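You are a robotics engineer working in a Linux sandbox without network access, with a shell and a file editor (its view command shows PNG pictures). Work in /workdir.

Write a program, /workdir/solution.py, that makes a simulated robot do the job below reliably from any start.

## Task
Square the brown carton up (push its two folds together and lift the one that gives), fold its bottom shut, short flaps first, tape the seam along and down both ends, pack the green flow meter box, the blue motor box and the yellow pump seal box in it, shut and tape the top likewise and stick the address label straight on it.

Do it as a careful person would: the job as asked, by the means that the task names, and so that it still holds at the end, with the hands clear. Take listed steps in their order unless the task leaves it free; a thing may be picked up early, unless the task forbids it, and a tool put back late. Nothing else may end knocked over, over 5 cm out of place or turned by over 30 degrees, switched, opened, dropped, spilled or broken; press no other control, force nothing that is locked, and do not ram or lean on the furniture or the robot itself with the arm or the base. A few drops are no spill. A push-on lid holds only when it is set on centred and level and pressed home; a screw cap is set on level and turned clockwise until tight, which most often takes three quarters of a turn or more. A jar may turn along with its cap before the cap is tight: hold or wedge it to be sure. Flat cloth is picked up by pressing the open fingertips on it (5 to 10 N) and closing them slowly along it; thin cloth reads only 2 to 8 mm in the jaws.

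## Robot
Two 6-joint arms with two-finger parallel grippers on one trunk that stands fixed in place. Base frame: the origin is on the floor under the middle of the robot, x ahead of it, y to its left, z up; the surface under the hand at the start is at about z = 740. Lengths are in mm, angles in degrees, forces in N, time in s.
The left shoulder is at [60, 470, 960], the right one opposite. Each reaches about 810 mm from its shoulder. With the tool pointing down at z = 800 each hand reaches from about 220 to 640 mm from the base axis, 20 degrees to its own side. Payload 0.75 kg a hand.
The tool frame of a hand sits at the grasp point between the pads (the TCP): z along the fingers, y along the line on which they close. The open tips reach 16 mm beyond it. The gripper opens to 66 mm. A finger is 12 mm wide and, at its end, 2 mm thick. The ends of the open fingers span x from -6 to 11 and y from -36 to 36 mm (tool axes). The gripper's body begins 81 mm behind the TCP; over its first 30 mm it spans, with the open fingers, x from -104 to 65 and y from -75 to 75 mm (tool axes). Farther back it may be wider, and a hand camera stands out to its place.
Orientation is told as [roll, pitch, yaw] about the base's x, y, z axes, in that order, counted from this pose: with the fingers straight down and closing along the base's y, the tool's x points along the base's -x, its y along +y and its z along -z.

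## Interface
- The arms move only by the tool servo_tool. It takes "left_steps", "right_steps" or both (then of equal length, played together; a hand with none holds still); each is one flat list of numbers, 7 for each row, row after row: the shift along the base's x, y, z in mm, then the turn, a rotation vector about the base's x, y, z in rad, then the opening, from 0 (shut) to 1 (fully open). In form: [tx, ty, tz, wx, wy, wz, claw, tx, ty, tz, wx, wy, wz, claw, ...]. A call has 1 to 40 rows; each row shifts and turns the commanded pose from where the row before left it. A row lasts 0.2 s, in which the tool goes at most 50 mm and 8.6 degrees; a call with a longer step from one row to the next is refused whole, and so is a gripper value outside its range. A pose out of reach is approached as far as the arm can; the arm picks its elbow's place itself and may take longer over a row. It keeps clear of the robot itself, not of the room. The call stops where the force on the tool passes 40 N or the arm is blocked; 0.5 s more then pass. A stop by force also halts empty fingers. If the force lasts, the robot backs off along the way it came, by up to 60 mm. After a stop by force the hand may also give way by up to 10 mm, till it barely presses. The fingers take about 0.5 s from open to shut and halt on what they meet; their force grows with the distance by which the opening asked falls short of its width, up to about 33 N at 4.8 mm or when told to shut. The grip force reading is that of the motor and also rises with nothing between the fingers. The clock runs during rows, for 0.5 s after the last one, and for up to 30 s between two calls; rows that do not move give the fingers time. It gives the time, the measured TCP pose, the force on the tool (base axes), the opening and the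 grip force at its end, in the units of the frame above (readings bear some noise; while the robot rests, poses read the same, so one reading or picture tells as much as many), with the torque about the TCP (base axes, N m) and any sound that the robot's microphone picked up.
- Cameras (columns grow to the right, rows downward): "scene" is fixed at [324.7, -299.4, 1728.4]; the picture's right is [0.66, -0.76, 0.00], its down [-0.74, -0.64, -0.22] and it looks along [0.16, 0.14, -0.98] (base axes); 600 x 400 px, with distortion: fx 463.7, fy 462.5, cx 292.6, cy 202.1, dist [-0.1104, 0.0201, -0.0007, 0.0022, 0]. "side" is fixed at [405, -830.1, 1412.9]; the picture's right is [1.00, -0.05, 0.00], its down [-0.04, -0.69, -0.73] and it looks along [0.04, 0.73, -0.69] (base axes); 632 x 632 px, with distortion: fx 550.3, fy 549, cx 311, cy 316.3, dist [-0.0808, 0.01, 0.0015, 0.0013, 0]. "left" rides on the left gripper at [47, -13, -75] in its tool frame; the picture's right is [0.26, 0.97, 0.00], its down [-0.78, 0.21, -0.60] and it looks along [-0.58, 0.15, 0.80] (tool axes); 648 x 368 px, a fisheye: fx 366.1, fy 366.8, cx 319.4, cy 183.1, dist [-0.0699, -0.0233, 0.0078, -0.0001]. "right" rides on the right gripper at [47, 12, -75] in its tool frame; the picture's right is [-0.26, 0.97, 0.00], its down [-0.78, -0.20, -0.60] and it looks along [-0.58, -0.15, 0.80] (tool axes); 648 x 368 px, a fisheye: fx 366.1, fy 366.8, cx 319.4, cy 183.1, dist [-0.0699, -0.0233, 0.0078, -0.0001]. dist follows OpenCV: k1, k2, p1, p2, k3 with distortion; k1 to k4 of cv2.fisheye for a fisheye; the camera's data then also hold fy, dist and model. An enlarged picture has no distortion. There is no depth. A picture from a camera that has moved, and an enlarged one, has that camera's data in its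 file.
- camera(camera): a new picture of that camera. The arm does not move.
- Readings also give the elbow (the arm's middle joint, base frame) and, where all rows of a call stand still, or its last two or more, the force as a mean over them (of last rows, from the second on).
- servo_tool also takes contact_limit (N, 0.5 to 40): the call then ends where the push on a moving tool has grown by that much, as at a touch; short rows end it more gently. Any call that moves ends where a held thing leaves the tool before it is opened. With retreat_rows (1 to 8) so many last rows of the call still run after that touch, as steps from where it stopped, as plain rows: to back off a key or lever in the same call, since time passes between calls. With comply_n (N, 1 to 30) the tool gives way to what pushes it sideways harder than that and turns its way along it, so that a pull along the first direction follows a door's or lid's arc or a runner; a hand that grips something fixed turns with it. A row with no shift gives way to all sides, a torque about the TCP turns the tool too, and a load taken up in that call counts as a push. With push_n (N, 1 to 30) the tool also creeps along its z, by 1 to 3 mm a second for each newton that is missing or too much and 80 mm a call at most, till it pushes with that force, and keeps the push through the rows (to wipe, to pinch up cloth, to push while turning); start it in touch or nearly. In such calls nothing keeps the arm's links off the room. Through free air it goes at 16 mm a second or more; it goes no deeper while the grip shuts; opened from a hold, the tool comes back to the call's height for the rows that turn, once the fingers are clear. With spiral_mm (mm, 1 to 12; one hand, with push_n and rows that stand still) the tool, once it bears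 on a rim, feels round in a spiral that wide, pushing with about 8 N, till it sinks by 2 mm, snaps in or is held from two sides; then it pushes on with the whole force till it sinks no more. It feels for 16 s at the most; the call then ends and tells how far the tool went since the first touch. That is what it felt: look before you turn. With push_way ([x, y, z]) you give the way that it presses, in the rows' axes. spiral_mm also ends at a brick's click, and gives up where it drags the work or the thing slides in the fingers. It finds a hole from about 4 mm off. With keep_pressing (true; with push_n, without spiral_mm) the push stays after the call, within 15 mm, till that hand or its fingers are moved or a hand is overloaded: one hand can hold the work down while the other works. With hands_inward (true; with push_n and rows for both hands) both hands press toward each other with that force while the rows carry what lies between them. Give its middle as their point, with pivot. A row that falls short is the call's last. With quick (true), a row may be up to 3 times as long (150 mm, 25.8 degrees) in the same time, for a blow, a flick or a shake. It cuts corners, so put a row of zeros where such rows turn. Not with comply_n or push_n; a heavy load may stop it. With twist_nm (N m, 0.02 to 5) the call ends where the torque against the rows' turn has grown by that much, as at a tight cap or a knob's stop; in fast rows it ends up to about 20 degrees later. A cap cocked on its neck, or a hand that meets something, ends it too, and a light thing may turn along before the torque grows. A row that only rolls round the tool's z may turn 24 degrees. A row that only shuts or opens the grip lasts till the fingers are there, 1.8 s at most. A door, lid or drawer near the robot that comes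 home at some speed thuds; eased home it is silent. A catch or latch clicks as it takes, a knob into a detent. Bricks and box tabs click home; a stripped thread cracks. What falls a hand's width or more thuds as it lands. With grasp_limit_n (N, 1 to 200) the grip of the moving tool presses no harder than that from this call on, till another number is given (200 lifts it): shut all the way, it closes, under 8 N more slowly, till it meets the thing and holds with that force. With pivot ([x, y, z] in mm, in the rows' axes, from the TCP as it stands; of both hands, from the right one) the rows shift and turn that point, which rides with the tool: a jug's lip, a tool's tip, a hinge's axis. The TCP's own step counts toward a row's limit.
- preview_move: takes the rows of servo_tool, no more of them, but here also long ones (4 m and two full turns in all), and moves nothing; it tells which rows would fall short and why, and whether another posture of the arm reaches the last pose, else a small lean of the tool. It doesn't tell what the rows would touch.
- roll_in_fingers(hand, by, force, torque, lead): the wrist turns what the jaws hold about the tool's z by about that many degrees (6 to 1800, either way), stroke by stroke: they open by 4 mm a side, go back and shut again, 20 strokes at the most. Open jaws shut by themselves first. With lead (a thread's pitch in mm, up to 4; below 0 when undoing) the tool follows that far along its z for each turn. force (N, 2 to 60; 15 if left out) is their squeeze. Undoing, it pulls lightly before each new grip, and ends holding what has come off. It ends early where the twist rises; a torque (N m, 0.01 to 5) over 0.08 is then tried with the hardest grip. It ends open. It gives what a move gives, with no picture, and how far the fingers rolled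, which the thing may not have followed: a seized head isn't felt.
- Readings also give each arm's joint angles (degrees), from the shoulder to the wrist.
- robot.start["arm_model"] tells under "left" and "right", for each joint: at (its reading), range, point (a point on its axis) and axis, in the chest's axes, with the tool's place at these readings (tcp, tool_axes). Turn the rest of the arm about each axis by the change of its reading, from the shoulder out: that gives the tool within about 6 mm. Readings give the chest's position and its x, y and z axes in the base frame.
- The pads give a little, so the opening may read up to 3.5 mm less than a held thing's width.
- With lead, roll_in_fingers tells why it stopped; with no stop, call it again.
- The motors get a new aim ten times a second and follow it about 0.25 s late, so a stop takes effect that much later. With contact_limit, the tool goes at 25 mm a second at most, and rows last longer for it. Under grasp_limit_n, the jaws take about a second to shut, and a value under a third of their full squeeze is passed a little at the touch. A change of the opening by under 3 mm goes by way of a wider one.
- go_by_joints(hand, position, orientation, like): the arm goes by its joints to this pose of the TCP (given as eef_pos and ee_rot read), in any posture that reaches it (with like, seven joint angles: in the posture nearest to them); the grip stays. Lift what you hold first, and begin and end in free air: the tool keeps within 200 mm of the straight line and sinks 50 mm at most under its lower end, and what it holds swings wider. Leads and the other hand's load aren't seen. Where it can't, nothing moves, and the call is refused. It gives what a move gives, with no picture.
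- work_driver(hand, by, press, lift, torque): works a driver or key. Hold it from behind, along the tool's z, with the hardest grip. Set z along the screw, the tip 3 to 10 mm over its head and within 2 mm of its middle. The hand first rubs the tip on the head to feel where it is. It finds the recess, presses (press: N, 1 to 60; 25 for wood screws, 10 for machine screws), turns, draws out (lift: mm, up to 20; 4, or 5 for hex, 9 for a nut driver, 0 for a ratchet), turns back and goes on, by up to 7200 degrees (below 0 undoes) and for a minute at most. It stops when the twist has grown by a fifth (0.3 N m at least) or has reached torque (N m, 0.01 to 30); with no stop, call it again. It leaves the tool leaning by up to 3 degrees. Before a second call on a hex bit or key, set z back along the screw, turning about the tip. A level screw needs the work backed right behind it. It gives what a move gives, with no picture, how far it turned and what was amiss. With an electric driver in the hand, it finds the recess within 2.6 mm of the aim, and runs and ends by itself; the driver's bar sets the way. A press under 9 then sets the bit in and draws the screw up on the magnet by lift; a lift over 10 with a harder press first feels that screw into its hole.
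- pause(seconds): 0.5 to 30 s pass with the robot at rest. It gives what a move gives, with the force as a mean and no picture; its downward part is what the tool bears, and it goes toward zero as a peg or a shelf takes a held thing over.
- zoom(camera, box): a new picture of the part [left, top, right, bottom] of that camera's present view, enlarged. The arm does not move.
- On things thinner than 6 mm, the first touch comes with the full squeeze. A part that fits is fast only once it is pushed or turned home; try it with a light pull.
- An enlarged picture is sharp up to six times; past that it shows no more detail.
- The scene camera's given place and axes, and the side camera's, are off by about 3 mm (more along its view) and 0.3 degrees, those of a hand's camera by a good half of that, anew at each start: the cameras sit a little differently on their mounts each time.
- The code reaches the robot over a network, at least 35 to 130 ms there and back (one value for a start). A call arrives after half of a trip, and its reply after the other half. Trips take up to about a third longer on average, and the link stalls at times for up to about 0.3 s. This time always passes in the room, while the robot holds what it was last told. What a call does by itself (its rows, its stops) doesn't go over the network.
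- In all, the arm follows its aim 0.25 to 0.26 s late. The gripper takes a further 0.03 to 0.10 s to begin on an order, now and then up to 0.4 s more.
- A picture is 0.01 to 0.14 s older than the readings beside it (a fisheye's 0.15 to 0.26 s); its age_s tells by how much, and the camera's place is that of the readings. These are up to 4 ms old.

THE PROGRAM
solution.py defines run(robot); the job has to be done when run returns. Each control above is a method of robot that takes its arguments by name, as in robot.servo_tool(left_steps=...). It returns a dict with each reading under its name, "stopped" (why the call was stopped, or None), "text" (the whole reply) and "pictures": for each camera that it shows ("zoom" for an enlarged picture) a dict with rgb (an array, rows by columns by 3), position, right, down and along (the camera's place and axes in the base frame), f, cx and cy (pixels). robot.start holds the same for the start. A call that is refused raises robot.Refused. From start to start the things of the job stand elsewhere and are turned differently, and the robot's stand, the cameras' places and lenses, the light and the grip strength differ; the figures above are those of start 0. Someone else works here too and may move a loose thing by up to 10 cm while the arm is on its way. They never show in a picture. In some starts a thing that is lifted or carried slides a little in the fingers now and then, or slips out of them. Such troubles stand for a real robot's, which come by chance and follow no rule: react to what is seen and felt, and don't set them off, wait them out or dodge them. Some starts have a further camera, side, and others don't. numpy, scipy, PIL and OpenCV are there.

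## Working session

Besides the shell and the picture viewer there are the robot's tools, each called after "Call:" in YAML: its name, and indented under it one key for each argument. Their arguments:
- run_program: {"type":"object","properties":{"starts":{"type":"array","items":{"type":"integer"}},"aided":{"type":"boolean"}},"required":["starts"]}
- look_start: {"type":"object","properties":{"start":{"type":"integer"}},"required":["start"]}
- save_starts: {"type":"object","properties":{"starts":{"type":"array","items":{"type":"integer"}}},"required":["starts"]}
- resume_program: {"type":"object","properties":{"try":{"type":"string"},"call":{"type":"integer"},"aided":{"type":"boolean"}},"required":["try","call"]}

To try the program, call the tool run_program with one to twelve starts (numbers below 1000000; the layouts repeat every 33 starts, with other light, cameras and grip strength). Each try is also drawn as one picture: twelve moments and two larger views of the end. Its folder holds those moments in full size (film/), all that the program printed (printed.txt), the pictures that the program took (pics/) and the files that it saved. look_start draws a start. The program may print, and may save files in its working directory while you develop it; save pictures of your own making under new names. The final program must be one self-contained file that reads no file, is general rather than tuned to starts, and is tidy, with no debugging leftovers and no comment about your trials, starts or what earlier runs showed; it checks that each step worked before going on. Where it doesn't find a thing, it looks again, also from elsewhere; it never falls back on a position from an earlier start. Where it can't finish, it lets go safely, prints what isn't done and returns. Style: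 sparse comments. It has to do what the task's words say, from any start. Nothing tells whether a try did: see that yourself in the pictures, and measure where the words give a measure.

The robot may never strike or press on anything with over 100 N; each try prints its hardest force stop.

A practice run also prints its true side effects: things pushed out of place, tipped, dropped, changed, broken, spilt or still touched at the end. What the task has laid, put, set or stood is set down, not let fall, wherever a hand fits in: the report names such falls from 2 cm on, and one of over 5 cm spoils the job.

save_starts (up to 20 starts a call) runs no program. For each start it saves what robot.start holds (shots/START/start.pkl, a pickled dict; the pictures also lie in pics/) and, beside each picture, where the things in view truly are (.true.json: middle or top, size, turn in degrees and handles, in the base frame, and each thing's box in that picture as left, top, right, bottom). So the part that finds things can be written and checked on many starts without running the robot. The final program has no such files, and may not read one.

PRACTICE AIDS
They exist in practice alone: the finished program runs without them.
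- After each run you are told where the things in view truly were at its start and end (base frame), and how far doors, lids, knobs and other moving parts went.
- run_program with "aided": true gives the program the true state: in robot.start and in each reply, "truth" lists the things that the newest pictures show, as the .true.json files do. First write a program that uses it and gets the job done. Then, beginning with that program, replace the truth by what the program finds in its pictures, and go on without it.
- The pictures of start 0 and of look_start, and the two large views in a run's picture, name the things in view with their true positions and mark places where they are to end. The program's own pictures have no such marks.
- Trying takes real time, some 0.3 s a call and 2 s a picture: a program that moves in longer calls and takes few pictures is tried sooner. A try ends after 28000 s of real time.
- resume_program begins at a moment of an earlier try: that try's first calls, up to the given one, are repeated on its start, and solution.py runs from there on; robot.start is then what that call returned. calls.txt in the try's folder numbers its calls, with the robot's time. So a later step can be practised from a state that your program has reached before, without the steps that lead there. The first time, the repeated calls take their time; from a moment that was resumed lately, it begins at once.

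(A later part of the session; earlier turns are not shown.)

```bash
cd /workdir && cat src/e_eyes.py src/f_boxes.py
```

```text
# ---------------------------------------------------------------- looking and finding the way

class Eyes(Arms):
    def __init__(self, robot):
        super().__init__(robot)
        self.mounts = {name: np.zeros(6) for name in robot.start["pictures"]}
        self.greys = {}
        self.things = {}

    def placed(self, view, mount, error=None):
        if view.name not in HANDS:
            return view.told @ nudge(mount)
        arm = getattr(self, view.name)
        return arm.fk(view.q + arm.bias(view.levers, error)) @ view.lens @ nudge(mount)

    def view(self, name):
        view = View(name, self.robot.camera(camera=name)["pictures"][name], self.greys.get(name))
        for arm in self.both:
            if arm.hand == name:
                view.q, view.levers, view.lens = arm.q, arm.levers(arm.q), arm.fk(arm.q).inverse() @ view.told
        view.pose = self.placed(view, self.mounts[name])
        for arm in self.both:
            tool, joints, _ = arm.chain(arm.actual)
            for part in fingers(arm.width) + BODY * (name != arm.hand):
                view.hide(tool.world(part))
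            for ends in (joints[1:3], joints[2:4]) * (name != arm.hand):
                view.hide(np.vstack([cuboid((66, 66, 66), end).reshape(-1, 3) for end in ends]))
        return view

    def look(self, *arms):
        return [self.view(name) for name in [*sorted(set(self.mounts) - set(HANDS)), *(arm.hand for arm in arms)]]

    @staticmethod
    def steepest(views):
        return [max(views, key=lambda view: unit(view.pose.p - (430, -200, TABLE))[2])]

    def obstacles(self, *without):
        return [PLATFORM, BACK] + [block for name, block in self.things.items() if name not in without]

    def room(self, arm, route, blocks):
        """The least gap that the hand keeps on its way through these joint angles."""
        cloud, gap = arm.cloud(), 1e3
        for q0, q1 in zip(route, route[1:]):
            for q in np.linspace(q0, q1, int(np.abs(q1 - q0).max() / 4) + 2)[1:]:
                gap = min(gap, clearance(arm.fk(q).world(cloud), blocks))
        return gap

    @staticmethod
    def fits(arm, pose, blocks, width=JAW, bend=1):
        """The gap that the hand has at this pose; far below zero where the arm does not reach."""
        q = arm.ik(pose, bend)
        if q is None or arm.stretch(pose) > REACH - 8 or abs(q[4]) < 15 or arm.slack(q) < 3:
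            return -1e3
        return clearance(pose.world(arm.cloud(width)), blocks)

    def route(self, arm, goal, *without):
        """Joint angles that lead to the goal, over the things and clear of the other hand."""
        start, other = arm.joints, self.right if arm is self.left else self.left
        blocks = self.obstacles(*without) + [TABLE_TOP, Block(other.pose @ Pose((-28, 0, -110)), (190, 160, 250))]
        need = min(20, *(clearance(arm.fk(q).world(arm.cloud()), blocks) - 4 for q in (start, goal)))
        ups = [[arm.ik(arm.lean(arm.fk(q) + Z * up), np.sign(q[4])) for up in (70, 150, 240)] for q in (start, goal)]
        routes = [[]] + [[q] for pair in zip(*ups) for q in pair] + [list(pair) for pair in zip(*ups)]
        routes += [[a, REST * (1, 1, 1, 1, np.sign(goal[4]), 1), b] for a, b in zip(*ups)]
        best = None
        for via in (r for r in routes if all(q is not None for q in r)):
            gap = self.room(arm, [start] + via + [goal], blocks)
            if gap >= need:
                return via + [goal]
            best = max(best or (gap, via), (gap, via), key=lambda r: r[0])
        if best[0] < min(need, 0):
            raise Trouble("the %s hand has no free way to %s" % (arm.hand, arm.fk(goal).p.round()))
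        return best[1] + [goal]

    def travel(self, left=None, right=None, without=(), **options):
        routes = {}
        for arm, aim in zip(self.both, (left, right)):
            if aim:
                goal = arm.ik(arm.lean(aim.pose, REACH), np.sign(arm.joints[4]))
                if goal is None:
                    raise Trouble("the %s hand cannot reach %s" % (arm.hand, aim.pose.p.round()))
                routes[arm] = self.route(arm, goal, *without)
                arm.opening = arm.opening if aim.width is None else aim.width
        self.sweep(routes, **options)

    def send(self, arm, aim, *without, **options):
        self.travel(**{arm.hand: aim}, without=without, **options)

    def rest(self, *arms):
        routes = {arm: self.route(arm, REST) for arm in arms or self.both if np.abs(arm.joints - REST).max() > 4}
        if routes:
            self.sweep(routes)

    def outlooks(self, arm, target, count):
        """Postures on the arm's own side, as unlike as can be, in which its camera faces the target."""
        found = []
        for x, y, z, roll in itertools.product((230, 330, 430, 530), (100, 220, 340), (980, 1070, 1160),
                                               (-70, -35, 0, 35, 70)):
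            eye = vec(x, -70 - arm.side * y, z)
            along = unit(target - eye)
            pose = Pose(eye, turn(along, roll) @ axes(along, -Z)) @ arm.lens.inverse()
            q, cloud = arm.ik(pose), pose.world(arm.cloud())
            if q is None or q[4] < 20 or np.abs(q[3::2]).max() > 115 or q[1] < -30 or norm(target - eye) > 560:
                continue
            own_side = (-arm.side * (cloud[:, 1] + 70)).min() > 25
            if own_side and cloud[:, 2].min() > self.skyline() + 50 and cloud[:, 0].max() < 640:
                found.append(q)
        chosen = [arm.joints]
        while found and len(chosen) <= count:
            chosen.append(max(found, key=lambda q: min(norm((q - c) * (1.5, 1.5, 1.5, 1, 1, 0.5)) for c in chosen)))
        tour = chosen[:1]
        while len(tour) < len(chosen):
            tour.append(min((q for q in chosen if not any(q is t for t in tour)), key=lambda q: norm(q - tour[-1])))
        return tour[1:]

    def skyline(self):
        return max([TABLE + 95] + [block.pose.p[2] + block.size[2] / 2 for block in self.things.values()])

    def search(self, finder, where, what):
        """What the finder makes of the fixed cameras' pictures, else of the hands' from several places."""
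        views = self.look()
        found = finder(views)
        for arm in sorted(self.both, key=lambda a: norm(a.shoulder - where)) if found is None else ():
            for q in self.outlooks(arm, where, 3):
                self.sweep({arm: self.route(arm, q)})
                found = finder([self.view(arm.hand)] + views)
                if found is not None:
                    break
            self.rest(arm)
            if found is not None:
                return found
            views = self.look()
        found = finder(views) if found is None else found
        if found is None:
            raise Trouble("cannot find " + what)
        return found

    def calibrate(self, views, flat, boxes):
        """Finds the errors of the arms and of the cameras' mounts that make all views of the things agree."""
        spread = {name: [1.5] * 3 + [0.2] * 3 + [2, 1, 1, 3.5, 3, 3.5] + [2] * 4 if name in HANDS
                  else [3, 3, 6, 0.3, 0.3, 0.3] for name in self.mounts}
        ends = np.cumsum([4 + 3 * len(boxes)] + [len(s) for s in spread.values()])
        part = {name: slice(a, b) for name, a, b in zip(spread, ends, ends[1:])}

        def model(x):
            return lying_model(x) + [box_model(colour, box.size, x[4 + 3 * i:])[0]
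                                     for i, (colour, box) in enumerate(boxes.items())]

        def placed(x, view):
            return self.placed(view, *np.split(x[part[view.name]], [6]))

        guess = np.r_[flat, [n for box in boxes.values() for n in (*box.pose.p[:2], box.pose.yaw)]]
        found = fit(views, model, np.r_[guess, np.zeros(ends[-1] - ends[0])],
                    [10, 10, 2, 0.1] + [10, 10, 5] * len(boxes) + sum(spread.values(), []),
                    (60, 45, 34, 24, 16, 10, 6, 5, 4), placed)
        if found.share < 0.75:
            return False
        for name in self.mounts:
            self.mounts[name] = found.x[part[name]][:6]
            self.greys[name] = tuple(np.median([v.grey[i] for v in views if v.name == name], 0) for i in (0, 1))
        for arm in self.both:
            arm.error = found.x[part[arm.hand]][6:]
            arm.anchor()
        return found

# ---------------------------------------------------------------- the small boxes

SLOTS = {"green": (48, 41), "blue": (-34, 41), "yellow": (38, -41)}     # in the carton, along and across its seam
FLOOR = 4 - SHORT_HINGE
SHARED = Block(Pose((300, 0, TABLE)), (190, 390, 200))                  # where both hands reach
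Carry = namedtuple("Carry", "arm grasp place opening")


def grasps(size):
    """Tool poses, in a box's own frame, that hold it by two sides near its top."""
    for yaw, (along, across) in zip((0, 90, 180, 270), (size[:2], size[1::-1]) * 2):
        for pitch, back in itertools.product((6, 14, 22, 30, 38, 46), np.arange(0, along / 2 - 15, 13)):
            if across < JAW - 10:
                yield tips(vec(-back * cos(yaw), -back * sin(yaw), size[2] / 2 - 17), down(yaw, pitch)).pose


def pitch_of(grasp):
    return float(np.degrees(np.arccos(-grasp.w[2])))


def girth(box, grasp):
    return float(np.abs(grasp.v) @ box.size)


class Packer(Eyes):
    def see_box(self, colour, views):
        near = self.things.pop(colour, None)
        where = near.pose.p if near else vec(420, 100, TABLE)

        def finder(some):
            for view, quad in itertools.product(some, self.shell()):
                if np.cross(quad[3] - quad[0], quad[1] - quad[0]) @ (view.pose.p - quad[0]) > 0:
                    view.hide(quad)
            return find_box(some, colour, near)

        self.things[colour] = finder(views) or self.search(finder, where, "the %s box" % colour)
        return self.things[colour]

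    def shell(self):
        return [] if self.carton is None else self.carton.world(carton(0, self.flaps, (None,) * 4))

    def options(self, arm, colour, box=None, blocks=None):
        """The grasps that the hand has room for, each with its merit."""
        box, blocks = box or self.things[colour], blocks or self.obstacles(colour)
        found = [(min(self.fits(arm, box.pose @ grasp + Z * up, blocks) for up in (0, 35)), grasp)
                 for grasp in grasps(box.size)]
        return [(min(gap, 12) - abs(pitch_of(grasp) - 20) / 8 - norm(grasp(0, 0, TIP)[:2]) / 12, grasp)
                for gap, grasp in found if gap > -2]

    def gettable(self, colour, box, *without):
        """Whether the left hand gets at the box there once the carton stands."""
        blocks = self.obstacles(colour, *without) + [self.work_block()]
        return any(merit > 2 for merit, _ in self.options(self.left, colour, box, blocks))

    def pressing(self, arm, points, width, name):
        """Aims that keep the fingertips on a thing as they go through these points, as far as the hand gets."""
        best = []
        for tilt, swing in ((8, 0), (16, 0), (24, 0), (32, 0), (32, 25), (42, 30), (42, -30), (42, 0), (52, 35), (52, -35)):
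            aims = []
            for point in points:
                aim = tips(point, down(heading(point - arm.shoulder) + swing * arm.side, tilt), width)
                if min(self.fits(arm, aim.pose + Z * up, self.obstacles(name), width) for up in (0, 40)) < 5:
                    break
                aims.append(aim)
            best = max(best, aims, key=len)
        return best

    def slide(self, ways, force):
        """Presses the fingertips on a thing and takes it along their ways."""
        def aims(i, up=0, press=0):
            return {hand: Aim(way[i].pose + Z * up, way[i].width, -Z * press) for hand, way in ways.items()}

        self.glide(**aims(0, 15), within=3)
        self.move(**series([aims(0), aims(0, 0, force)]), speed=60)
        pulls = {hand: [Aim(b.pose, b.width, force * (0.4 * shift / max(norm(shift), 3) - Z))
                        for a, b in zip(way, way[1:]) for shift in [b.pose.p - a.pose.p]] for hand, way in ways.items()}
        self.move(**pulls, speed=60, rate=20)
        self.move(**aims(-1, 0, force * 0.8))
        self.glide(**series([aims(-1, 3), aims(-1, 50)]))

    def pull(self, colour):
        """Slides a box that no hand can grip to where one can. False if there is no such way."""
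        box, blocks = self.things[colour], self.obstacles(colour)
        need = min(8, clearance(box.points(), blocks) - 1)
        for length, way in itertools.product((60, 90, 120, 40), (180, 160, 200, 140, 220, 120, 240, 90, 270)):
            path = [Block(box.pose + turn(Z, way) @ X * d, box.size) for d in np.linspace(0, length, 5)]
            if min(clearance(b.points(), blocks) for b in path) < need or path[-1].pose.p[0] < EDGE + 50:
                continue
            if all(any(self.options(arm, colour, b) for arm in self.both) for b in path[-2:]):
                for arm in self.both:
                    aims = self.pressing(arm, [b.pose(0, 0, b.size[2] / 2 + 3) for b in path], 0, colour)
                    if len(aims) == len(path):
                        self.send(arm, Aim(aims[0].pose + Z * 40, 0))
                        if norm(self.see_box(colour, self.look()).pose.p - box.pose.p) < 8:
                            self.slide({arm.hand: aims}, 5)
                            self.things[colour] = path[-1]
                        self.rest(arm)
                        return True
        return False

    def plan_parking(self, colour, zones, for_right=False):
        """A move that takes the box out of the zones; the next one to be packed, to where the right hand gets at it."""
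        box, blocks = self.things[colour], self.obstacles(colour)
        ways = sorted(((score, arm, grasp) for arm in self.both for score, grasp in self.options(arm, colour)),
                      key=lambda way: -way[0])
        handy = [grasp for grasp in grasps(box.size) if 20 < pitch_of(grasp) < 32 and norm(grasp(0, 0, TIP)[:2]) < 1]
        later, first = blocks + [self.work_block()], colour == next(c for c in SLOTS if not self.packed(c))
        spots = []
        for x, y in itertools.product(np.arange(EDGE + 30, 540, 18), np.arange(-100, 335, 18)):
            for twist in (0, -20, 20):
                place = level(x, y, box.pose.p[2], heading(vec(x, y, 0) - self.right.shoulder) + twist)
                points = Block(place, box.size).points()
                if clearance(points, blocks[2:]) > (14 if for_right else 28):
                    cost = norm(place.p - box.pose.p) + abs(twist) + 4000 * (clearance(points, zones) < 0)
                    if first:
                        room = max(self.fits(self.right, place @ grasp, later) for grasp in handy)
                        cost += 1000 if room < 12 else 8 * max(0, 25 - room)
                    spots.append((cost + 500 * (not first and SHARED.gap(points) < 0), place))
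        for cost, spot in sorted(spots, key=lambda s: s[0]):
            if for_right and cost >= 1000:
                break
            for (_, arm, grasp), twist in itertools.product(ways, (0, 180, 90, 270) if box.size[0] < JAW else (0, 180)):
                place = spot @ level(0, 0, 0, twist)
                if min(self.fits(arm, place @ grasp + Z * up, blocks) for up in (0, 50)) > 8:
                    parked = Block(place, box.size)
                    if (for_right or self.gettable(colour, parked) if cost < 4000
                            else arm is self.right and self.options(self.left, colour, parked)):
                        return Carry(arm, grasp, place, JAW)
                    break
        return None

    def plan_packing(self, colour):
        box, (u, v) = self.things[colour], SLOTS[colour]
        blocks = self.obstacles(colour, "carton")[2:] + panels(self.carton, self.flaps)
        best = (-1e3, None)
        for score, grasp in self.options(self.right, colour):
            opening, facing = girth(box, grasp) + 9, heading(grasp.w * np.sign(u))
            for du, dv, roll, lean in itertools.product((-6, 0, 6), (-5, 0, 5), (14, 20), (22, 26, 30)):
                dip = (pitch_of(grasp) - lean) * np.sign(u)
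                if abs(dip) > 13:
                    continue
                R = turn(X, roll * np.sign(v)) @ turn(Y, dip) @ turn(Z, -facing)
                place = self.carton @ Pose((u + du, v + dv, FLOOR + np.abs(R[2]) @ box.size / 2), R)
                gap = min(self.fits(self.right, place @ grasp + Z * up, blocks, opening) for up in (0, 30))
                gap = min(gap, clearance(Block(place, box.size).points(), blocks), 9)
                merit = gap + score / 3 - abs(dip) / 6 + dv * np.sign(v) / 4
                if gap > -4 and merit > best[0]:
                    best = (merit, Carry(self.right, grasp, place, opening))
        return best[1]

    def pick(self, colour, arm, grasp):
        """Takes the box up. False if it was not where it had been seen, or did not come."""
        box = self.things[colour]
        pose = box.pose @ grasp
        back = -unit(pose.w * (1, 1, 0)) * (40 + 1.5 * pitch_of(grasp))
        hovers = [pose + Z * up + back * k for up in (65, 100, 150) for k in (1, 0.5, 0)]
        hover = max(hovers, key=lambda p: min(self.fits(arm, p, self.obstacles()), 18))
        self.send(arm, Aim(hover, JAW))
        views = self.look(arm)
        now = self.see_box(colour, views)
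        if (now.size != box.size).any() or norm(now.pose.p - box.pose.p) > 12 or abs(now.pose.yaw - box.pose.yaw) % 345 > 10:
            return False
        now = self.things[colour] = find_box(views[-1:], colour, now, False) or now
        pose = now.pose @ grasp
        self.fly(arm, [Aim(Pose((*pose.p[:2], hover.p[2]), pose.R)), Aim(pose + Z * 30)], within=2.5)
        self.go(arm, Aim(pose), speed=70)
        if abs(self.grip(arm, 0) + 1.5 - girth(box, grasp)) > 5:
            self.grip(arm, JAW)
            self.fly(arm, Aim(pose + Z * 60))
            return False
        self.origin = self.things.pop(colour).pose
        arm.take_up(grasp.local(Block(Pose(NONE), box.size).points()))
        self.held[arm] = colour, Block(grasp.inverse(), box.size)
        self.fly(arm, Aim(pose + Z * 35), speed=80)
        return True

    def put(self, arm, place, opening, height=35):
        colour, box = self.held[arm]
        pose = place @ box.pose.inverse()
        self.send(arm, Aim(pose + Z * height))
        self.fly(arm, Aim(pose + Z * min(height, 70)), within=2.5)
        self.go(arm, [Aim(pose + Z * 10), Aim(pose, None, -Z * 2)], speed=70)
        self.release(arm, opening)
        self.things[colour] = Block(level(*place.p[:2], box.size[2] / 2 + TABLE + 7 * (height > 50), place.yaw), box.size)
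        self.fly(arm, [Aim(pose + Z * 30), Aim(pose + Z * max(height - 20, 60))], speed=100)

    def release(self, arm, opening):
        self.grip(arm, opening)
        self.held.pop(arm, None)
        arm.take_up()

    def carry(self, colour, plan, height=35):
        arm = plan.arm
        try:
            if self.pick(colour, arm, plan.grasp):
                self.put(arm, plan.place, plan.opening, height)
        except Slipped:
            self.release(arm, plan.opening)
            self.fly(arm, Aim(arm.lean(Pose((*arm.pose.p[:2], max(arm.pose.p[2], TABLE + height + 60)), arm.pose.R))))
            self.see_box(colour, self.look())
        self.rest(arm)

    def first_parking(self, zones, but=None):
        colours = [c for c in BOXES if c != but and not self.packed(c) and (
            clearance(self.things[c].points(), zones) < -6
            or self.carton is None and not self.gettable(c, self.things[c], "carton", *BOXES))]
        plans = [(colour, plan) for colour in colours for plan in [self.plan_parking(colour, zones)] if plan]
        return colours, min(plans, key=lambda p: p[1].arm is self.right, default=None)

    def clear_space(self, zones):
        for _ in range(12):
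            views = self.look()
            for colour in BOXES:
                self.see_box(colour, views)
            in_the_way, move = self.first_parking(zones)
            if not in_the_way:
                return
            stuck = [c for c in in_the_way if not any(self.options(arm, c) for arm in self.both)]
            if not move and any(map(self.pull, stuck)):
                continue
            move = move or self.first_parking(zones + [SHARED])[1]
            if not move:
                break
            self.carry(*move)
        raise Trouble("the boxes stay in the way")

    def packed(self, colour):
        if self.carton is None:
            return False
        inside = np.abs(self.carton.local(self.things[colour].pose.p))
        return inside[0] < LONG and inside[1] < SHORT

    def pack(self, colour):
        for _ in range(8):
            self.see_box(colour, self.look())
            if self.packed(colour):
                return
            plan = self.plan_packing(colour)
            if plan:
                self.carry(colour, plan, 190)
            else:
                plan = self.plan_parking(colour, [self.work_block()], for_right=True)
                around = [self.work_block(), SHARED, Block(self.things[colour].pose, (220, 220, 100))]
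                move = (colour, plan) if plan else self.first_parking(around, colour)[1]
                if not move:
                    if self.pull(colour):
                        continue
                    break
                self.carry(*move)
        raise Trouble("the %s box does not get into the carton" % colour)
```

```bash
cd /workdir && cat src/b_arms.py; cat dev.py dry.py chk.py
```

```text
# ---------------------------------------------------------------- the arms

UPPER, ELBOW_SET, FORE, HAND, TIP, JAW = 305.9, 11.31, 300.0, 199.7, 16.0, 66.0
REACH = 599.0
LIMITS = vec([-172, -101, 6, -172, -102, -172], [172, 68, 174, 172, 123, 172])
STIFFNESS = vec(70, 250, 180, 28, 45, 6.5) * np.pi / 180     # N m per degree
FRICTION = vec(0.27, 0.66, 0.5, 0.22, 0.15, 0.36)            # degrees by which a joint trails
SAG = vec(0, 3.3, 1.3, 5.3, 3.5, 0)                          # degrees per metre of lever
REST = vec(-25, -18, 112, 0, 80, 0)
BODY = [frustum((-22, 28, -76, 76, -78), (-22, 28, -76, 76, -110), (3, 8, 2)),
        frustum((28, 62, -28, 28, -74), (28, 62, -28, 28, -96), (2, 3, 2)),
        frustum((-107, -54, -27, 27, -93), (-117, -30, -27, 27, -116), (4, 3, 2)),
        frustum((-100, -30, -27, 27, -126), (-80, -30, -27, 27, -136), (3, 3, 2)),
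        frustum((-35, 35, -35, 35, -110), (-35, 35, -35, 35, -225), (3, 3, 5))]

Aim = namedtuple("Aim", "pose width force", defaults=(None, NONE))


def tips(point, R, width=None, force=NONE):
    return Aim(Pose(point - TIP * R[:, 2], R), width, force)


def series(steps):
    return {hand: [step[hand] for step in steps] for hand in steps[0]}


def fingers(width):
    w = width / 2
    one = frustum((-6, 6, w, w + 2, TIP), (-28, 28, w, w + 30, -56), (3, 2, 7))
    return [one, one * (1, -1, 1)]


def reading(reply, hand):
    roll, pitch, yaw = reply[hand + "_ee_rot"]
    return Pose(reply[hand + "_eef_pos"], turn(Z, yaw) @ turn(Y, pitch) @ turn(X, roll) @ down(0))


class Arm:
    """One arm. Its true joint angles differ from the read ones by a bias and a flex, both found from pictures."""

    def __init__(self, hand, reply):
        self.hand, self.side = hand, 1 if hand == "right" else -1
        self.shoulder = vec(*reply["arm_model"][hand]["point"][1]) + reply["chest position"]
        self.error, self.way = np.zeros(10), np.zeros(6)
        self.take_up()
        self.read(reply)
        self.lens = self.told.inverse() @ camera_pose(reply["pictures"][hand])
        self.opening = self.width
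        self.anchor()

    def take_up(self, points=np.zeros((0, 3)), weight=0.0, nose=NONE):
        """Notes what the hand holds: points through it, its weight, and the point with which it presses."""
        self.carried, self.weight, self.nose = points, weight, nose

    def read(self, reply):
        self.told = reading(reply, self.hand)
        self.q = np.delete(vec(*reply[self.hand + "_joint angles"]), 2)
        self.width = reply[self.hand + "_width"]

    def chain(self, q):
        """The tool's pose, and a point and the axis of each joint."""
        waist = turn(Z, self.side * q[0])
        elbow = self.shoulder + waist @ (sin(q[1] + ELBOW_SET), 0, cos(q[1] + ELBOW_SET)) * UPPER
        fore = waist @ turn(Y, q[1] + q[2]) @ turn(Z, self.side * q[3])
        wrist = elbow + fore[:, 2] * FORE
        R = fore @ turn(Y, q[4]) @ turn(Z, self.side * q[5])
        return (Pose(wrist + R[:, 2] * HAND, R), vec(self.shoulder, self.shoulder, elbow, wrist, wrist, wrist),
                vec(Z * self.side, waist[:, 1], waist[:, 1], fore[:, 2] * self.side, fore[:, 1], R[:, 2] * self.side))

    def fk(self, q):
        return self.chain(q)[0]

    def stretch(self, pose):
        return norm(pose(0, 0, -HAND) - self.shoulder)

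    def ik(self, pose, bend=1):
        """Joint angles with the wrist bent the given way, or None."""
        w = pose(0, 0, -HAND) - self.shoulder
        d = norm(w)
        if not 150 < d < REACH + 3:
            return None
        lift = 90 - np.degrees(np.arcsin(w[2] / d))
        upper = lift - np.degrees(np.arccos((UPPER ** 2 + d * d - FORE ** 2) / (2 * UPPER * d))) - ELBOW_SET
        fore = lift + np.degrees(np.arccos((FORE ** 2 + d * d - UPPER ** 2) / (2 * FORE * d)))
        M = (turn(Z, heading(w)) @ turn(Y, fore)).T @ pose.R
        q = vec(self.side * heading(w), upper, fore - upper, self.side * heading(bend * M[:, 2]),
                bend * np.degrees(np.arccos(np.clip(M[2, 2], -1, 1))),
                self.side * heading(bend * M[2] * (-1, 1, 1)))
        return q if self.slack(q) > 0 else None

    def slack(self, q):
        """How far the joints are from their ends and the wrist from straight."""
        read = q - self.error[:6]
        return min((read - LIMITS[0]).min(), (LIMITS[1] - read).min(), read[4] * np.sign(q[4]) - 5)

    def lean(self, pose, limit=REACH - 6):
        """The pose, tilted away from the shoulder as far as the reach needs."""
        axis = np.cross(pose.p - self.shoulder, Z)
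        for angle in range(0, 70, 2):
            leaning = Pose(pose.p, turn(axis, angle) @ pose.R)
            if self.stretch(leaning) < limit:
                break
        return leaning

    def levers(self, q):
        pose, points, axis = self.chain(q)
        elbow, wrist, hand = points[2], points[3], pose(0, 0, 90 - HAND)
        masses = vec(hand, (elbow + wrist + hand) / 3, (wrist + hand) / 2, hand, hand, hand)
        return (np.cross(masses - points, -Z) * axis).sum(1) / 1000

    def bias(self, levers, error=None):
        error = self.error if error is None else error
        return error[:6] + np.r_[0, error[6:10], 0] * (levers - (0, 0.3, 0.2, 0, 0, 0))

    @property
    def actual(self):
        return self.q + self.bias(self.levers(self.q))

    @property
    def pose(self):
        return self.fk(self.actual) @ self.fk(self.q).inverse() @ self.told

    @property
    def tip(self):
        return self.pose(0, 0, TIP)

    def cloud(self, width=None):
        return np.vstack(BODY + fingers(self.opening if width is None else width) + [self.carried])

    def give(self, q, force):
        """How far the joints' commands lie from q while the tool is there and exerts the force, friction aside."""
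        (pose, points, axis), levers = self.chain(q), self.levers(q)
        moment = np.cross(pose(*self.nose) - points, force) + np.cross(pose(*self.nose / 3) - points, Z * self.weight)
        torque = (moment * axis).sum(1) / 1000
        return torque / STIFFNESS - SAG * levers - self.bias(levers)

    def anchor(self):
        """At rest in free air the readings tell where the command stands."""
        self.joints, self.force = self.actual, NONE
        self.drive = self.joints + self.give(self.joints, NONE)
        self.sent = self.fk(self.drive + FRICTION * self.way)

    def command(self, q, force):
        drive = q + self.give(q, force)
        self.way = np.clip(self.way + (drive - self.drive) / 0.08, -1, 1)
        self.joints, self.force, self.drive = q, force, drive
        return self.fk(drive + FRICTION * self.way)

    @property
    def goal(self):
        return self.fk(self.joints)


class Arms:
    def __init__(self, robot):
        self.robot = robot
        self.left, self.right = (Arm(hand, robot.start) for hand in HANDS)
        self.both = (self.left, self.right)
        self.heard = ""

    def take(self, reply):
        for arm in self.both:
            arm.read(reply)
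        self.heard += " ".join(re.findall(r"heard.*", reply["text"]))
        return reply

    def wait(self, seconds):
        self.take(self.robot.pause(seconds=seconds))

    def play(self, tracks, **options):
        """Runs lists of (joints, width, force), an entry to a row. False if the call was stopped."""
        poses = {arm: [arm.sent] + [arm.command(q, force) for q, _, force in track] for arm, track in tracks.items()}
        rows = {arm: [] for arm in tracks}
        for i in range(len(next(iter(tracks.values())))):
            steps = {arm: (P[i + 1].p - P[i].p, between(P[i].R, P[i + 1].R)) for arm, P in poses.items()}
            n = int(max(max(norm(shift) / 49.5, norm(angle) / 8.5) for shift, angle in steps.values())) + 1
            for arm, (shift, angle) in steps.items():
                rows[arm] += [np.r_[shift / n, np.radians(angle) / n, np.clip(tracks[arm][i][1] / JAW, 0, 1)]] * n
        for first in range(0, len(next(iter(rows.values()))), 40):
            steps = {arm.hand + "_steps": np.ravel(r[first:first + 40]).tolist() for arm, r in rows.items()}
            stopped = self.take(self.robot.servo_tool(**steps, **options))["stopped"]
            if stopped:
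                found = re.search(r"row (\d+)", stopped)
                for arm, r in rows.items():
                    self.halted(arm, r[:first + (int(found[1]) if found else 1)], "row's line" in stopped)
                if "left the tool" in stopped:
                    raise Slipped("a thing slipped out of the fingers")
                if "as was asked" not in stopped:
                    raise Trouble("the %s" % stopped.split(";")[0].replace("stopped", "arm stopped", 1))
                return False
        for arm in tracks:
            arm.sent, arm.opening = poses[arm][-1], tracks[arm][-1][1]
        return True

    @staticmethod
    def halted(arm, rows, on_line):
        sent = arm.sent
        for row in rows:
            sent = Pose(sent.p + row[:3], spin(np.degrees(row[3:6])) @ sent.R)
        line = rows[-1][:3]
        arm.anchor()
        arm.opening = rows[-1][6] * JAW
        arm.sent = sent + line * ((arm.told.p - sent.p) @ line) / (line @ line + 1e-9) if on_line else arm.told

    def move(self, left=None, right=None, speed=120, rate=36, **options):
        """Takes each hand along straight lines through its aims. Lists for two hands are played together."""
        ways = {arm: way if isinstance(way, list) else [way] for arm, way in zip(self.both, (left, right)) if way}
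        last = {arm: Aim(arm.goal, arm.opening, arm.force) for arm in ways}
        tracks = {arm: [] for arm in ways}
        for i in range(max(map(len, ways.values()))):
            aims = {arm: way[min(i, len(way) - 1)] for arm, way in ways.items()}
            n = int(max(max(norm(a.pose.p - last[arm].pose.p) / speed, norm(a.force - last[arm].force) / 25,
                            norm(between(last[arm].pose.R, a.pose.R)) / rate) for arm, a in aims.items()) * 5) + 1
            for arm, aim in aims.items():
                was = last[arm]
                last[arm] = aim = aim._replace(width=was.width if aim.width is None else aim.width)
                for t in np.arange(1, n + 1) / n:
                    q = arm.ik(arm.lean(was.pose.toward(aim.pose, t), REACH), np.sign(arm.joints[4]))
                    if q is None or np.abs(q - (tracks[arm][-1][0] if tracks[arm] else arm.joints)).max() > 60:
                        raise Trouble("the %s hand cannot reach %s" % (arm.hand, aim.pose.p.round()))
                    tracks[arm].append((q, aim.width, was.force + (aim.force - was.force) * t))
        return self.play(tracks, **options)

    def go(self, arm, way, **options):
        return self.move(**{arm.hand: way}, **options)

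    def glide(self, left=None, right=None, within=None, **options):
        """A move that ends in free air; with a tolerance, what is left of the error is taken out."""
        ways = {arm: way for arm, way in zip(self.both, (left, right)) if way}
        for _ in range(3):
            self.move(**{arm.hand: way for arm, way in ways.items()}, **options)
            goals = {arm: arm.goal for arm in ways}
            for arm in ways:
                arm.anchor()
            ways = {arm: Aim(g) for arm, g in goals.items() if within and norm(g.p - arm.pose.p) > within}
            if not ways:
                break

    def fly(self, arm, way, **options):
        self.glide(**{arm.hand: way}, **options)

    def sweep(self, routes, speed=210, rate=38):
        """Takes arms through lists of joint angles, in free air."""
        tracks = {arm: [] for arm in routes}
        for arm, route in routes.items():
            for q0, q1 in zip([arm.joints] + route, route):
                P = [arm.fk(q) for q in np.linspace(q0, q1, 6)]
                n = int(25 * max(max(norm(b.p - a.p) / speed, norm(between(a.R, b.R)) / rate)
                                 for a, b in zip(P, P[1:]))) + 1
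                tracks[arm] += [(q, arm.opening, NONE) for q in np.linspace(q0, q1, n + 1)[1:]]
        n = max(map(len, tracks.values())) + 1
        self.play({arm: track + track[-1:] * (n - len(track)) for arm, track in tracks.items()})
        for arm in routes:
            arm.anchor()

    def grip(self, arm, width):
        self.play({arm: [(arm.joints, width, arm.force)] * 2})
        return arm.width
import sys,os,glob,pickle,time,traceback
sys.path.insert(0,'/workdir')
os.environ.setdefault('OMP_NUM_THREADS','1')
import numpy as np, cv2
import main
from main import *
np.set_printoptions(precision=1,suppress=True,linewidth=200)
def I(v): return ' '.join('%.0f'%x for x in np.ravel(v))
def log(*a):
    with open('log.txt','a') as f: print(*a,file=f)
class Proxy:
    def __init__(s,r): s.r=r; s.n=0; s.last=r.start; s.truth={}; s.fresh={}; s.t=r.start['t']; s.hook=None
    def __getattr__(s,k):
        if k in('Refused','start'): return getattr(s.r,k)
        def f(**kw):
            s.n+=1; o=getattr(s.r,k)(**kw)
            if 'left_width' in o: s.last=o; s.t=o['t']
            s.fresh={t['name'].replace('brown carton ','').replace('brown carton','C'):t for t in o.get('truth',[])}; s.truth.update(s.fresh)
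            return o
        return f
def key(L): return np.array([L['t'],*L['left_eef_pos'],*L['right_eef_pos']])
def slim(v):
    w=copy.copy(v); w.maps={}; w.hue=w.strength=w.light=None; w.clear=v.clear.astype(np.uint8); return w
def fat(w):
    v=View(w.name,w.data,w.grey); v.__dict__.update({k:x for k,x in w.__dict__.items() if x is not None and k!='maps'}); v.clear=w.clear.astype(np.float32); return v
def true_gun(T,w):
    g=T['red tape gun']; d=unit(np.array(g['centre'])-g['handles'][0]); z=unit(w-d*(w@d)); x=turn(z,-10.4)@d
    return Pose(g['centre'],np.column_stack([x,np.cross(z,x),z]))
class DevMixin:
    quiet=False
    def tstr(s):
        T=s.robot.fresh; o=[]
        if 'C' in T and 'back wall' in T:
            c=(np.array(T['C']['centre'])+T['back wall']['centre'])/2; o.append(f"c {I(c)} y{T['C']['yaw']:.0f} t{T['C']['tilt']}")
        elif 'C' in T: o.append(f"C {I(T['C']['centre'])} y{T['C']['yaw']:.0f}")
        for k in sorted(T):
            if 'now' in T[k] and (('flap' in k and abs(T[k]['now'])>2) or k=='left wall'): o.append(''.join(w[0] for w in k.split()[:2])+'=%.0f'%T[k]['now'])
        if 'red tape gun' in T and s.right in s.held and s.held[s.right][0]=='gun' and 'C' in T and 'back wall' in T and T['red tape gun']['tilt']>60:
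            B=level(*c,wrap(T['C']['yaw']+30,180)-30); E=s.right.pose@s.held[s.right][1].pose; G=true_gun(T,E.w)
            f=lambda G,B:I([*(B.local(G(*ROLLER))-(0,0,TOP)),np.degrees(np.arctan2(G.u@B.u,-G.u[2])),np.degrees(np.arcsin(G.w[2]))])
            o=[x for x in o if not x.endswith('=90') and x[:2]!='lw']+['G',f(G,B),'est',f(E,s.carton)]
        return ' '.join(o)
    def play(s,tracks,**o):
        goal={a:a.fk(t[-1][0]) for a,t in tracks.items()}
        try: ok=super().play(tracks,**o)
        finally:
            st=sys._getframe(1)
            while st.f_back and st.f_code.co_name in('move','go','glide','fly','sweep','travel','send','grip','touch','rest','play'): st=st.f_back
            log(f"#{s.robot.n} {s.robot.t:.0f}s {st.f_code.co_name}:{st.f_lineno}",*[f"{a.hand[0].upper()} {I(goal[a].p)} e {I(a.pose.p-goal[a].p)} r{norm(between(goal[a].R,a.pose.R)):.0f} w{a.width:.0f} f{norm(vec(*s.robot.last[a.hand+'_force'])):.0f}"+(f" F {I(tracks[a][-1][2])}" if norm(tracks[a][-1][2]) else '')+' |' for a in tracks],s.tstr(),'STOP '+s.robot.last['stopped'][:150] if s.robot.last['stopped'] else '',*re.findall('heard.*',s.robot.last['text']))
        return ok
    def view(s,name):
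        v=super().view(name); os.makedirs('views',exist_ok=True)
        v.est=dict(carton=s.carton,flaps=getattr(s,'flaps',None),right=s.right.pose,left=s.left.pose,held={a.hand:h for a,h in s.held.items()})
        pickle.dump((slim(v),s.robot.fresh),open(f'views/{s.robot.n:03d}_{name}.pkl','wb')); return v
    def mark(s,name):
        s.wait(.5); r=s.robot; s.robot=None
        pickle.dump((s.__dict__,r.n,name),open('/workdir/st/'+'_'.join('%.1f'%x for x in key(r.last))+'.pk2','wb')); s.robot=r
        log('MARK',name,r.n,'t %.0f'%r.t)
    @classmethod
    def begin(cls,robot):
        r=Proxy(robot)
        if robot.start['t']==0: return cls(r),None
        f=min(glob.glob('/workdir/st/*.pk2'),key=lambda f:np.abs(np.array([float(x) for x in os.path.basename(f)[:-4].split('_')])-key(robot.start)).sum())
        s=cls.__new__(cls); s.__dict__,r.n,name=pickle.load(open(f,'rb')); s.robot=r; s.__dict__.setdefault('gun_home',s.gun); s.carton and s.stand(s.carton,s.flaps); log('RESUME',name,f,key(robot.start)); return s,name
def views_of(run,lo=0,hi=999):
    V=[]; T={}
    for f in sorted(glob.glob(f'/workdir/runs/{run}/views/*.pkl')):
        if lo<=int(os.path.basename(f)[:3])<=hi:
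            w,t=pickle.load(open(f,'rb')); v=fat(w); v.n=int(os.path.basename(f)[:3]); v.truth=t; V.append(v); T.update(t)
    return V,T
def draw(v,M=(),box=None,rad=200,size=400,mask=True):
    im=v.data['rgb'][:,:,::-1].copy(); k=1; o=np.zeros(2)
    if mask: im[v.clear<.5]=(im[v.clear<.5]*.6+(70,0,0)).astype(np.uint8)
    if box is not None:
        c=v.project(np.array([box],float))[0]; r=rad*v.data['f']/norm(np.array(box)-v.pose.p); k=size/(2*r); o=c-r
        im=cv2.warpAffine(im,np.array([[k,0,-k*o[0]],[0,k,-k*o[1]]]),(size,size),flags=cv2.INTER_CUBIC)
    for Q,_ in M:
        for poly in v.project(rims(Q)).reshape(len(Q),-1,2): cv2.polylines(im,[((poly-o)*k*8).astype(np.int32)],True,(255,0,255),1,cv2.LINE_AA,3)
    return im
from lib import sheet
from dev import *
import dev
LAY=pickle.load(open('/workdir/lay.pkl','rb'))
def parts(a):
    n=[('rail',(-22,28,-76,76,-110,-78)),('cube',(28,62,-24,24,-96,-74)),('mount',(-114,-60,-27,27,-132,-94)),('arm',(-70,-22,-20,20,-138,-115)),('wrist',(-33,33,-33,33,-230,-110))]
    o={k:Block(a.pose@Pose(np.reshape(v,(3,2)).mean(1)),np.diff(np.reshape(v,(3,2))).ravel()) for k,v in n}; w=a.opening/2
    for z in (4,-20,-44,-66):
        t=min(1,(16-z)/72)
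        for sg in(1,-1): o[f'fin{z}{sg}']=Block(a.pose@Pose((0,sg*(w+1+14*t),z)),(12+44*t,2+28*t,24))
    if len(a.carried) and a.weight:
        G=a.pose@a.gunpose; o.update({k:Block(G@p.pose,p.size*(.9,.9,1)) for k,p in GUN_PARTS.items()})
    return o
def hands(a,b):
    A,B=parts(a),parts(b); PA={k:v.points() for k,v in A.items()}; PB={k:v.points() for k,v in B.items()}
    return min((min(A[i].gap(PB[j]),B[j].gap(PA[i])),f':{i[:5]}/{j[:5]}') for i in A for j in B if norm(A[i].pose.p-B[j].pose.p)<200) if any(norm(x.pose.p-y.pose.p)<200 for x in A.values() for y in B.values()) else (99,'')
class Fake:
    Refused=ValueError
    def __init__(s,k): s.start=pickle.load(open(f'/workdir/shots/{k}/start.pkl','rb'))
class Dry(Job):
    verbose=False
    def setup(s,k):
        s.right.gunpose=GUN_GRASP.inverse(); s.k=k; s.t=0; s.notes=[]; s.lay=LAY[k]; s.picks=''
    def caller(s):
        st=sys._getframe(2)
        while st.f_back and st.f_code.co_name in('move','go','glide','fly','sweep','travel','send','grip','rest','play','hop'): st=st.f_back
        return f'{st.f_code.co_name}:{st.f_lineno}'
    def play(s,tracks,**o):
        n=len(next(iter(tracks.values()))); s.t+=n*.2+.6; worst={}
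        for i in range(n):
            for a,t in tracks.items():
                a.command(t[i][0],t[i][2]); a.q=t[i][0]; a.told=a.fk(a.q); a.width=a.opening=t[i][1]
            if i%2 and i<n-1: continue
            for a in tracks:
                P=a.pose.world(a.cloud()); b=s.left if a is s.right else s.right
                G={k:x.gap(P) for k,x in {**s.things,'plat':PLATFORM,'back':BACK,'table':TABLE_TOP}.items() if k!='unknown'}
                
                if norm(a.pose.p-b.pose.p)<450 and os.environ.get('H'):
                    g,nm=hands(a,b); G['hand'+nm]=g-6
                for k,g in G.items(): worst[a.hand[0]+'-'+k]=min(g,worst.get(a.hand[0]+'-'+k,1e3))
        c=s.caller(); f=c.split(':')[0]
        bad={k:round(g) for k,g in worst.items() if g<2 and not('carton' in k and f not in('pick','take_gun','return_gun','bend_wrist','clear_space','carry','pack','line_up','shut')) and not('table' in k and g>-2.5)
             and not(f in('pick','put','release','slide') and k[2:] in BOXES and (g>-2 or n==2)) and not(f in('take_gun','return_gun') and k[2:]=='handle')}
        if bad: s.notes.append(f'{c} {bad}')
        if s.verbose: print(c,n,*[f'{a.hand[0]} {I(a.pose.p)} q {I(a.q)} |' for a in tracks],bad or '')
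        s.heard='snap' if f=='lay_strip' and s.carton.local(s.right.pose(*s.right.nose))[0]<-215 else 'rip'
        return True
    def grip(s,a,w):
        super().grip(a,w); f=sys._getframe(1); n=f.f_code.co_name
        if n=='pick': s.picks+=f" {a.hand[0].upper()}{f.f_locals['colour'][0]}{pitch_of(f.f_locals['grasp']):.0f}"
        return {'pick':lambda:girth(f.f_locals['box'],f.f_locals['grasp'])-1.5,'take_gun':lambda:22,'stand_up':lambda:3}.get(n,lambda:w)()
    def hop(s,a,q): a.q=q; a.told=a.fk(q); a.anchor()
    def wait(s,t): s.t+=t
    def look(s,*a): return []
    def search(s,finder,where,what): return {'the tape gun':getattr(s,'gun',None)}[what]
    def see_box(s,c,v): return s.things[c]
    def see_gun(s,*a): pass
    def see_carton(s,*a): pass
    def see_lying(s,*angles,arms=()):
        s.angle=18 if angles==(FLAT,18) else 87 if 86 in angles else FLAT; s.things['carton']=lying_block(s.base,s.angle)
    def survey(s):
        L=s.lay; s.rest(); s.base=level(*L['flat'][:2],TABLE,L['flat'][2]); s.see_lying(FLAT); s.things.update(L['boxes'])
        s.lay_gun(L['gun'] or level(470,-620,769,10)); s.lay_label(L['label']); s.gun_home=s.gun
    def plan_packing(s,c):
        p=super().plan_packing(c)
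        if p: s.picks+=' [%.0f]'%min(s.fits(s.right,p.place@p.grasp+Z*up,s.obstacles(c,'carton')+panels(s.carton,s.flaps),p.opening) for up in(0,25,50))
        return p
    def put(s,a,place,*r):
        s.picks+='>'+I(place.p[:2]).replace(' ',','); super().put(a,place,*r)
    def move(s,left=None,right=None,**o):
        for a,w in zip(s.both,(left,right)):
            for x in (w if isinstance(w,list) else [w] if w else []):
                if a.stretch(x.pose)>REACH+10: s.notes.append(f'{s.caller()} {a.hand} stretch {a.stretch(x.pose):.0f}')
        return super().move(left,right,**o)
    def slide(s,w,f):
        s.picks+=' slide'+''.join(h[0] for h in w); super().slide(w,f)
    def dragx(s):
        s.picks+=' drag'; super().drag()
if __name__=='__main__':
    ks=[int(a) for a in sys.argv[1:]] or range(33); Dry.verbose=bool(os.environ.get('V'))
    for k in ks:
        s=Dry(Fake(k)); s.setup(k); t0=time.time(); end='ok'
        for name,step in s.steps():
            try: step()
            except Trouble as e: end=f'{name}: {e} @ {traceback.extract_tb(e.__traceback__)[1].name}:{[f.lineno for f in traceback.extract_tb(e.__traceback__)[1:4]]}'; break
        op=getattr(s,'opening_place',s.base)
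        print(k,f'{s.t:.0f}s',I([*op.p[:2],op.yaw,s.unease(op)]),s.picks[:150],'=>',end); 
        for n in list(dict.fromkeys(s.notes))[:int(os.environ.get('N',8))]: print('     ',n)
# runs solution.py's run() against a kinematic fake robot from a saved mark, to catch slips before a real try
from dry import *
import runpy,dev
def fake_begin(cls,robot):
    f=sys.argv[1]; f=[g for g in glob.glob('/workdir/st/*.pk2') if os.path.basename(g).startswith(f)][0]
    K=type('K',(cls,),{k:v for k,v in Dry.__dict__.items() if not k.startswith('__') and k not in('grip','put','plan_packing','move','slide','survey')})
    s=K.__new__(K); s.__dict__,n,name=pickle.load(open(f,'rb')); s.__dict__.setdefault('gun_home',s.gun); s.carton and s.stand(s.carton,s.flaps); s.t=0; s.notes=[]; s.picks=''; s.verbose=bool(os.environ.get('V')); s.right.gunpose=GUN_GRASP.inverse()
    s.robot=type('R',(),dict(fresh={},truth={},n=0,t=0))(); s.mark=lambda n:None; globals()['S']=s
    for a in s.both: a.error=a.error*0; a.anchor()
    def grip(a,w):
        Arms.grip(s,a,w); f=sys._getframe(1); n=f.f_code.co_name
        return {'pick':lambda:girth(f.f_locals['box'],f.f_locals['grasp'])-1.5,'take_gun':lambda:22,'stand_up':lambda:3}.get(n,lambda:w)()
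    s.grip=grip
    return s,name
DevMixin.begin=classmethod(fake_begin); dev.log=lambda *a:print(*a)
os.chdir('/tmp'); runpy.run_path('/workdir/solution.py')['run'](None)
print('t',S.t,*list(dict.fromkeys(S.notes))[:8],sep='\n')
```

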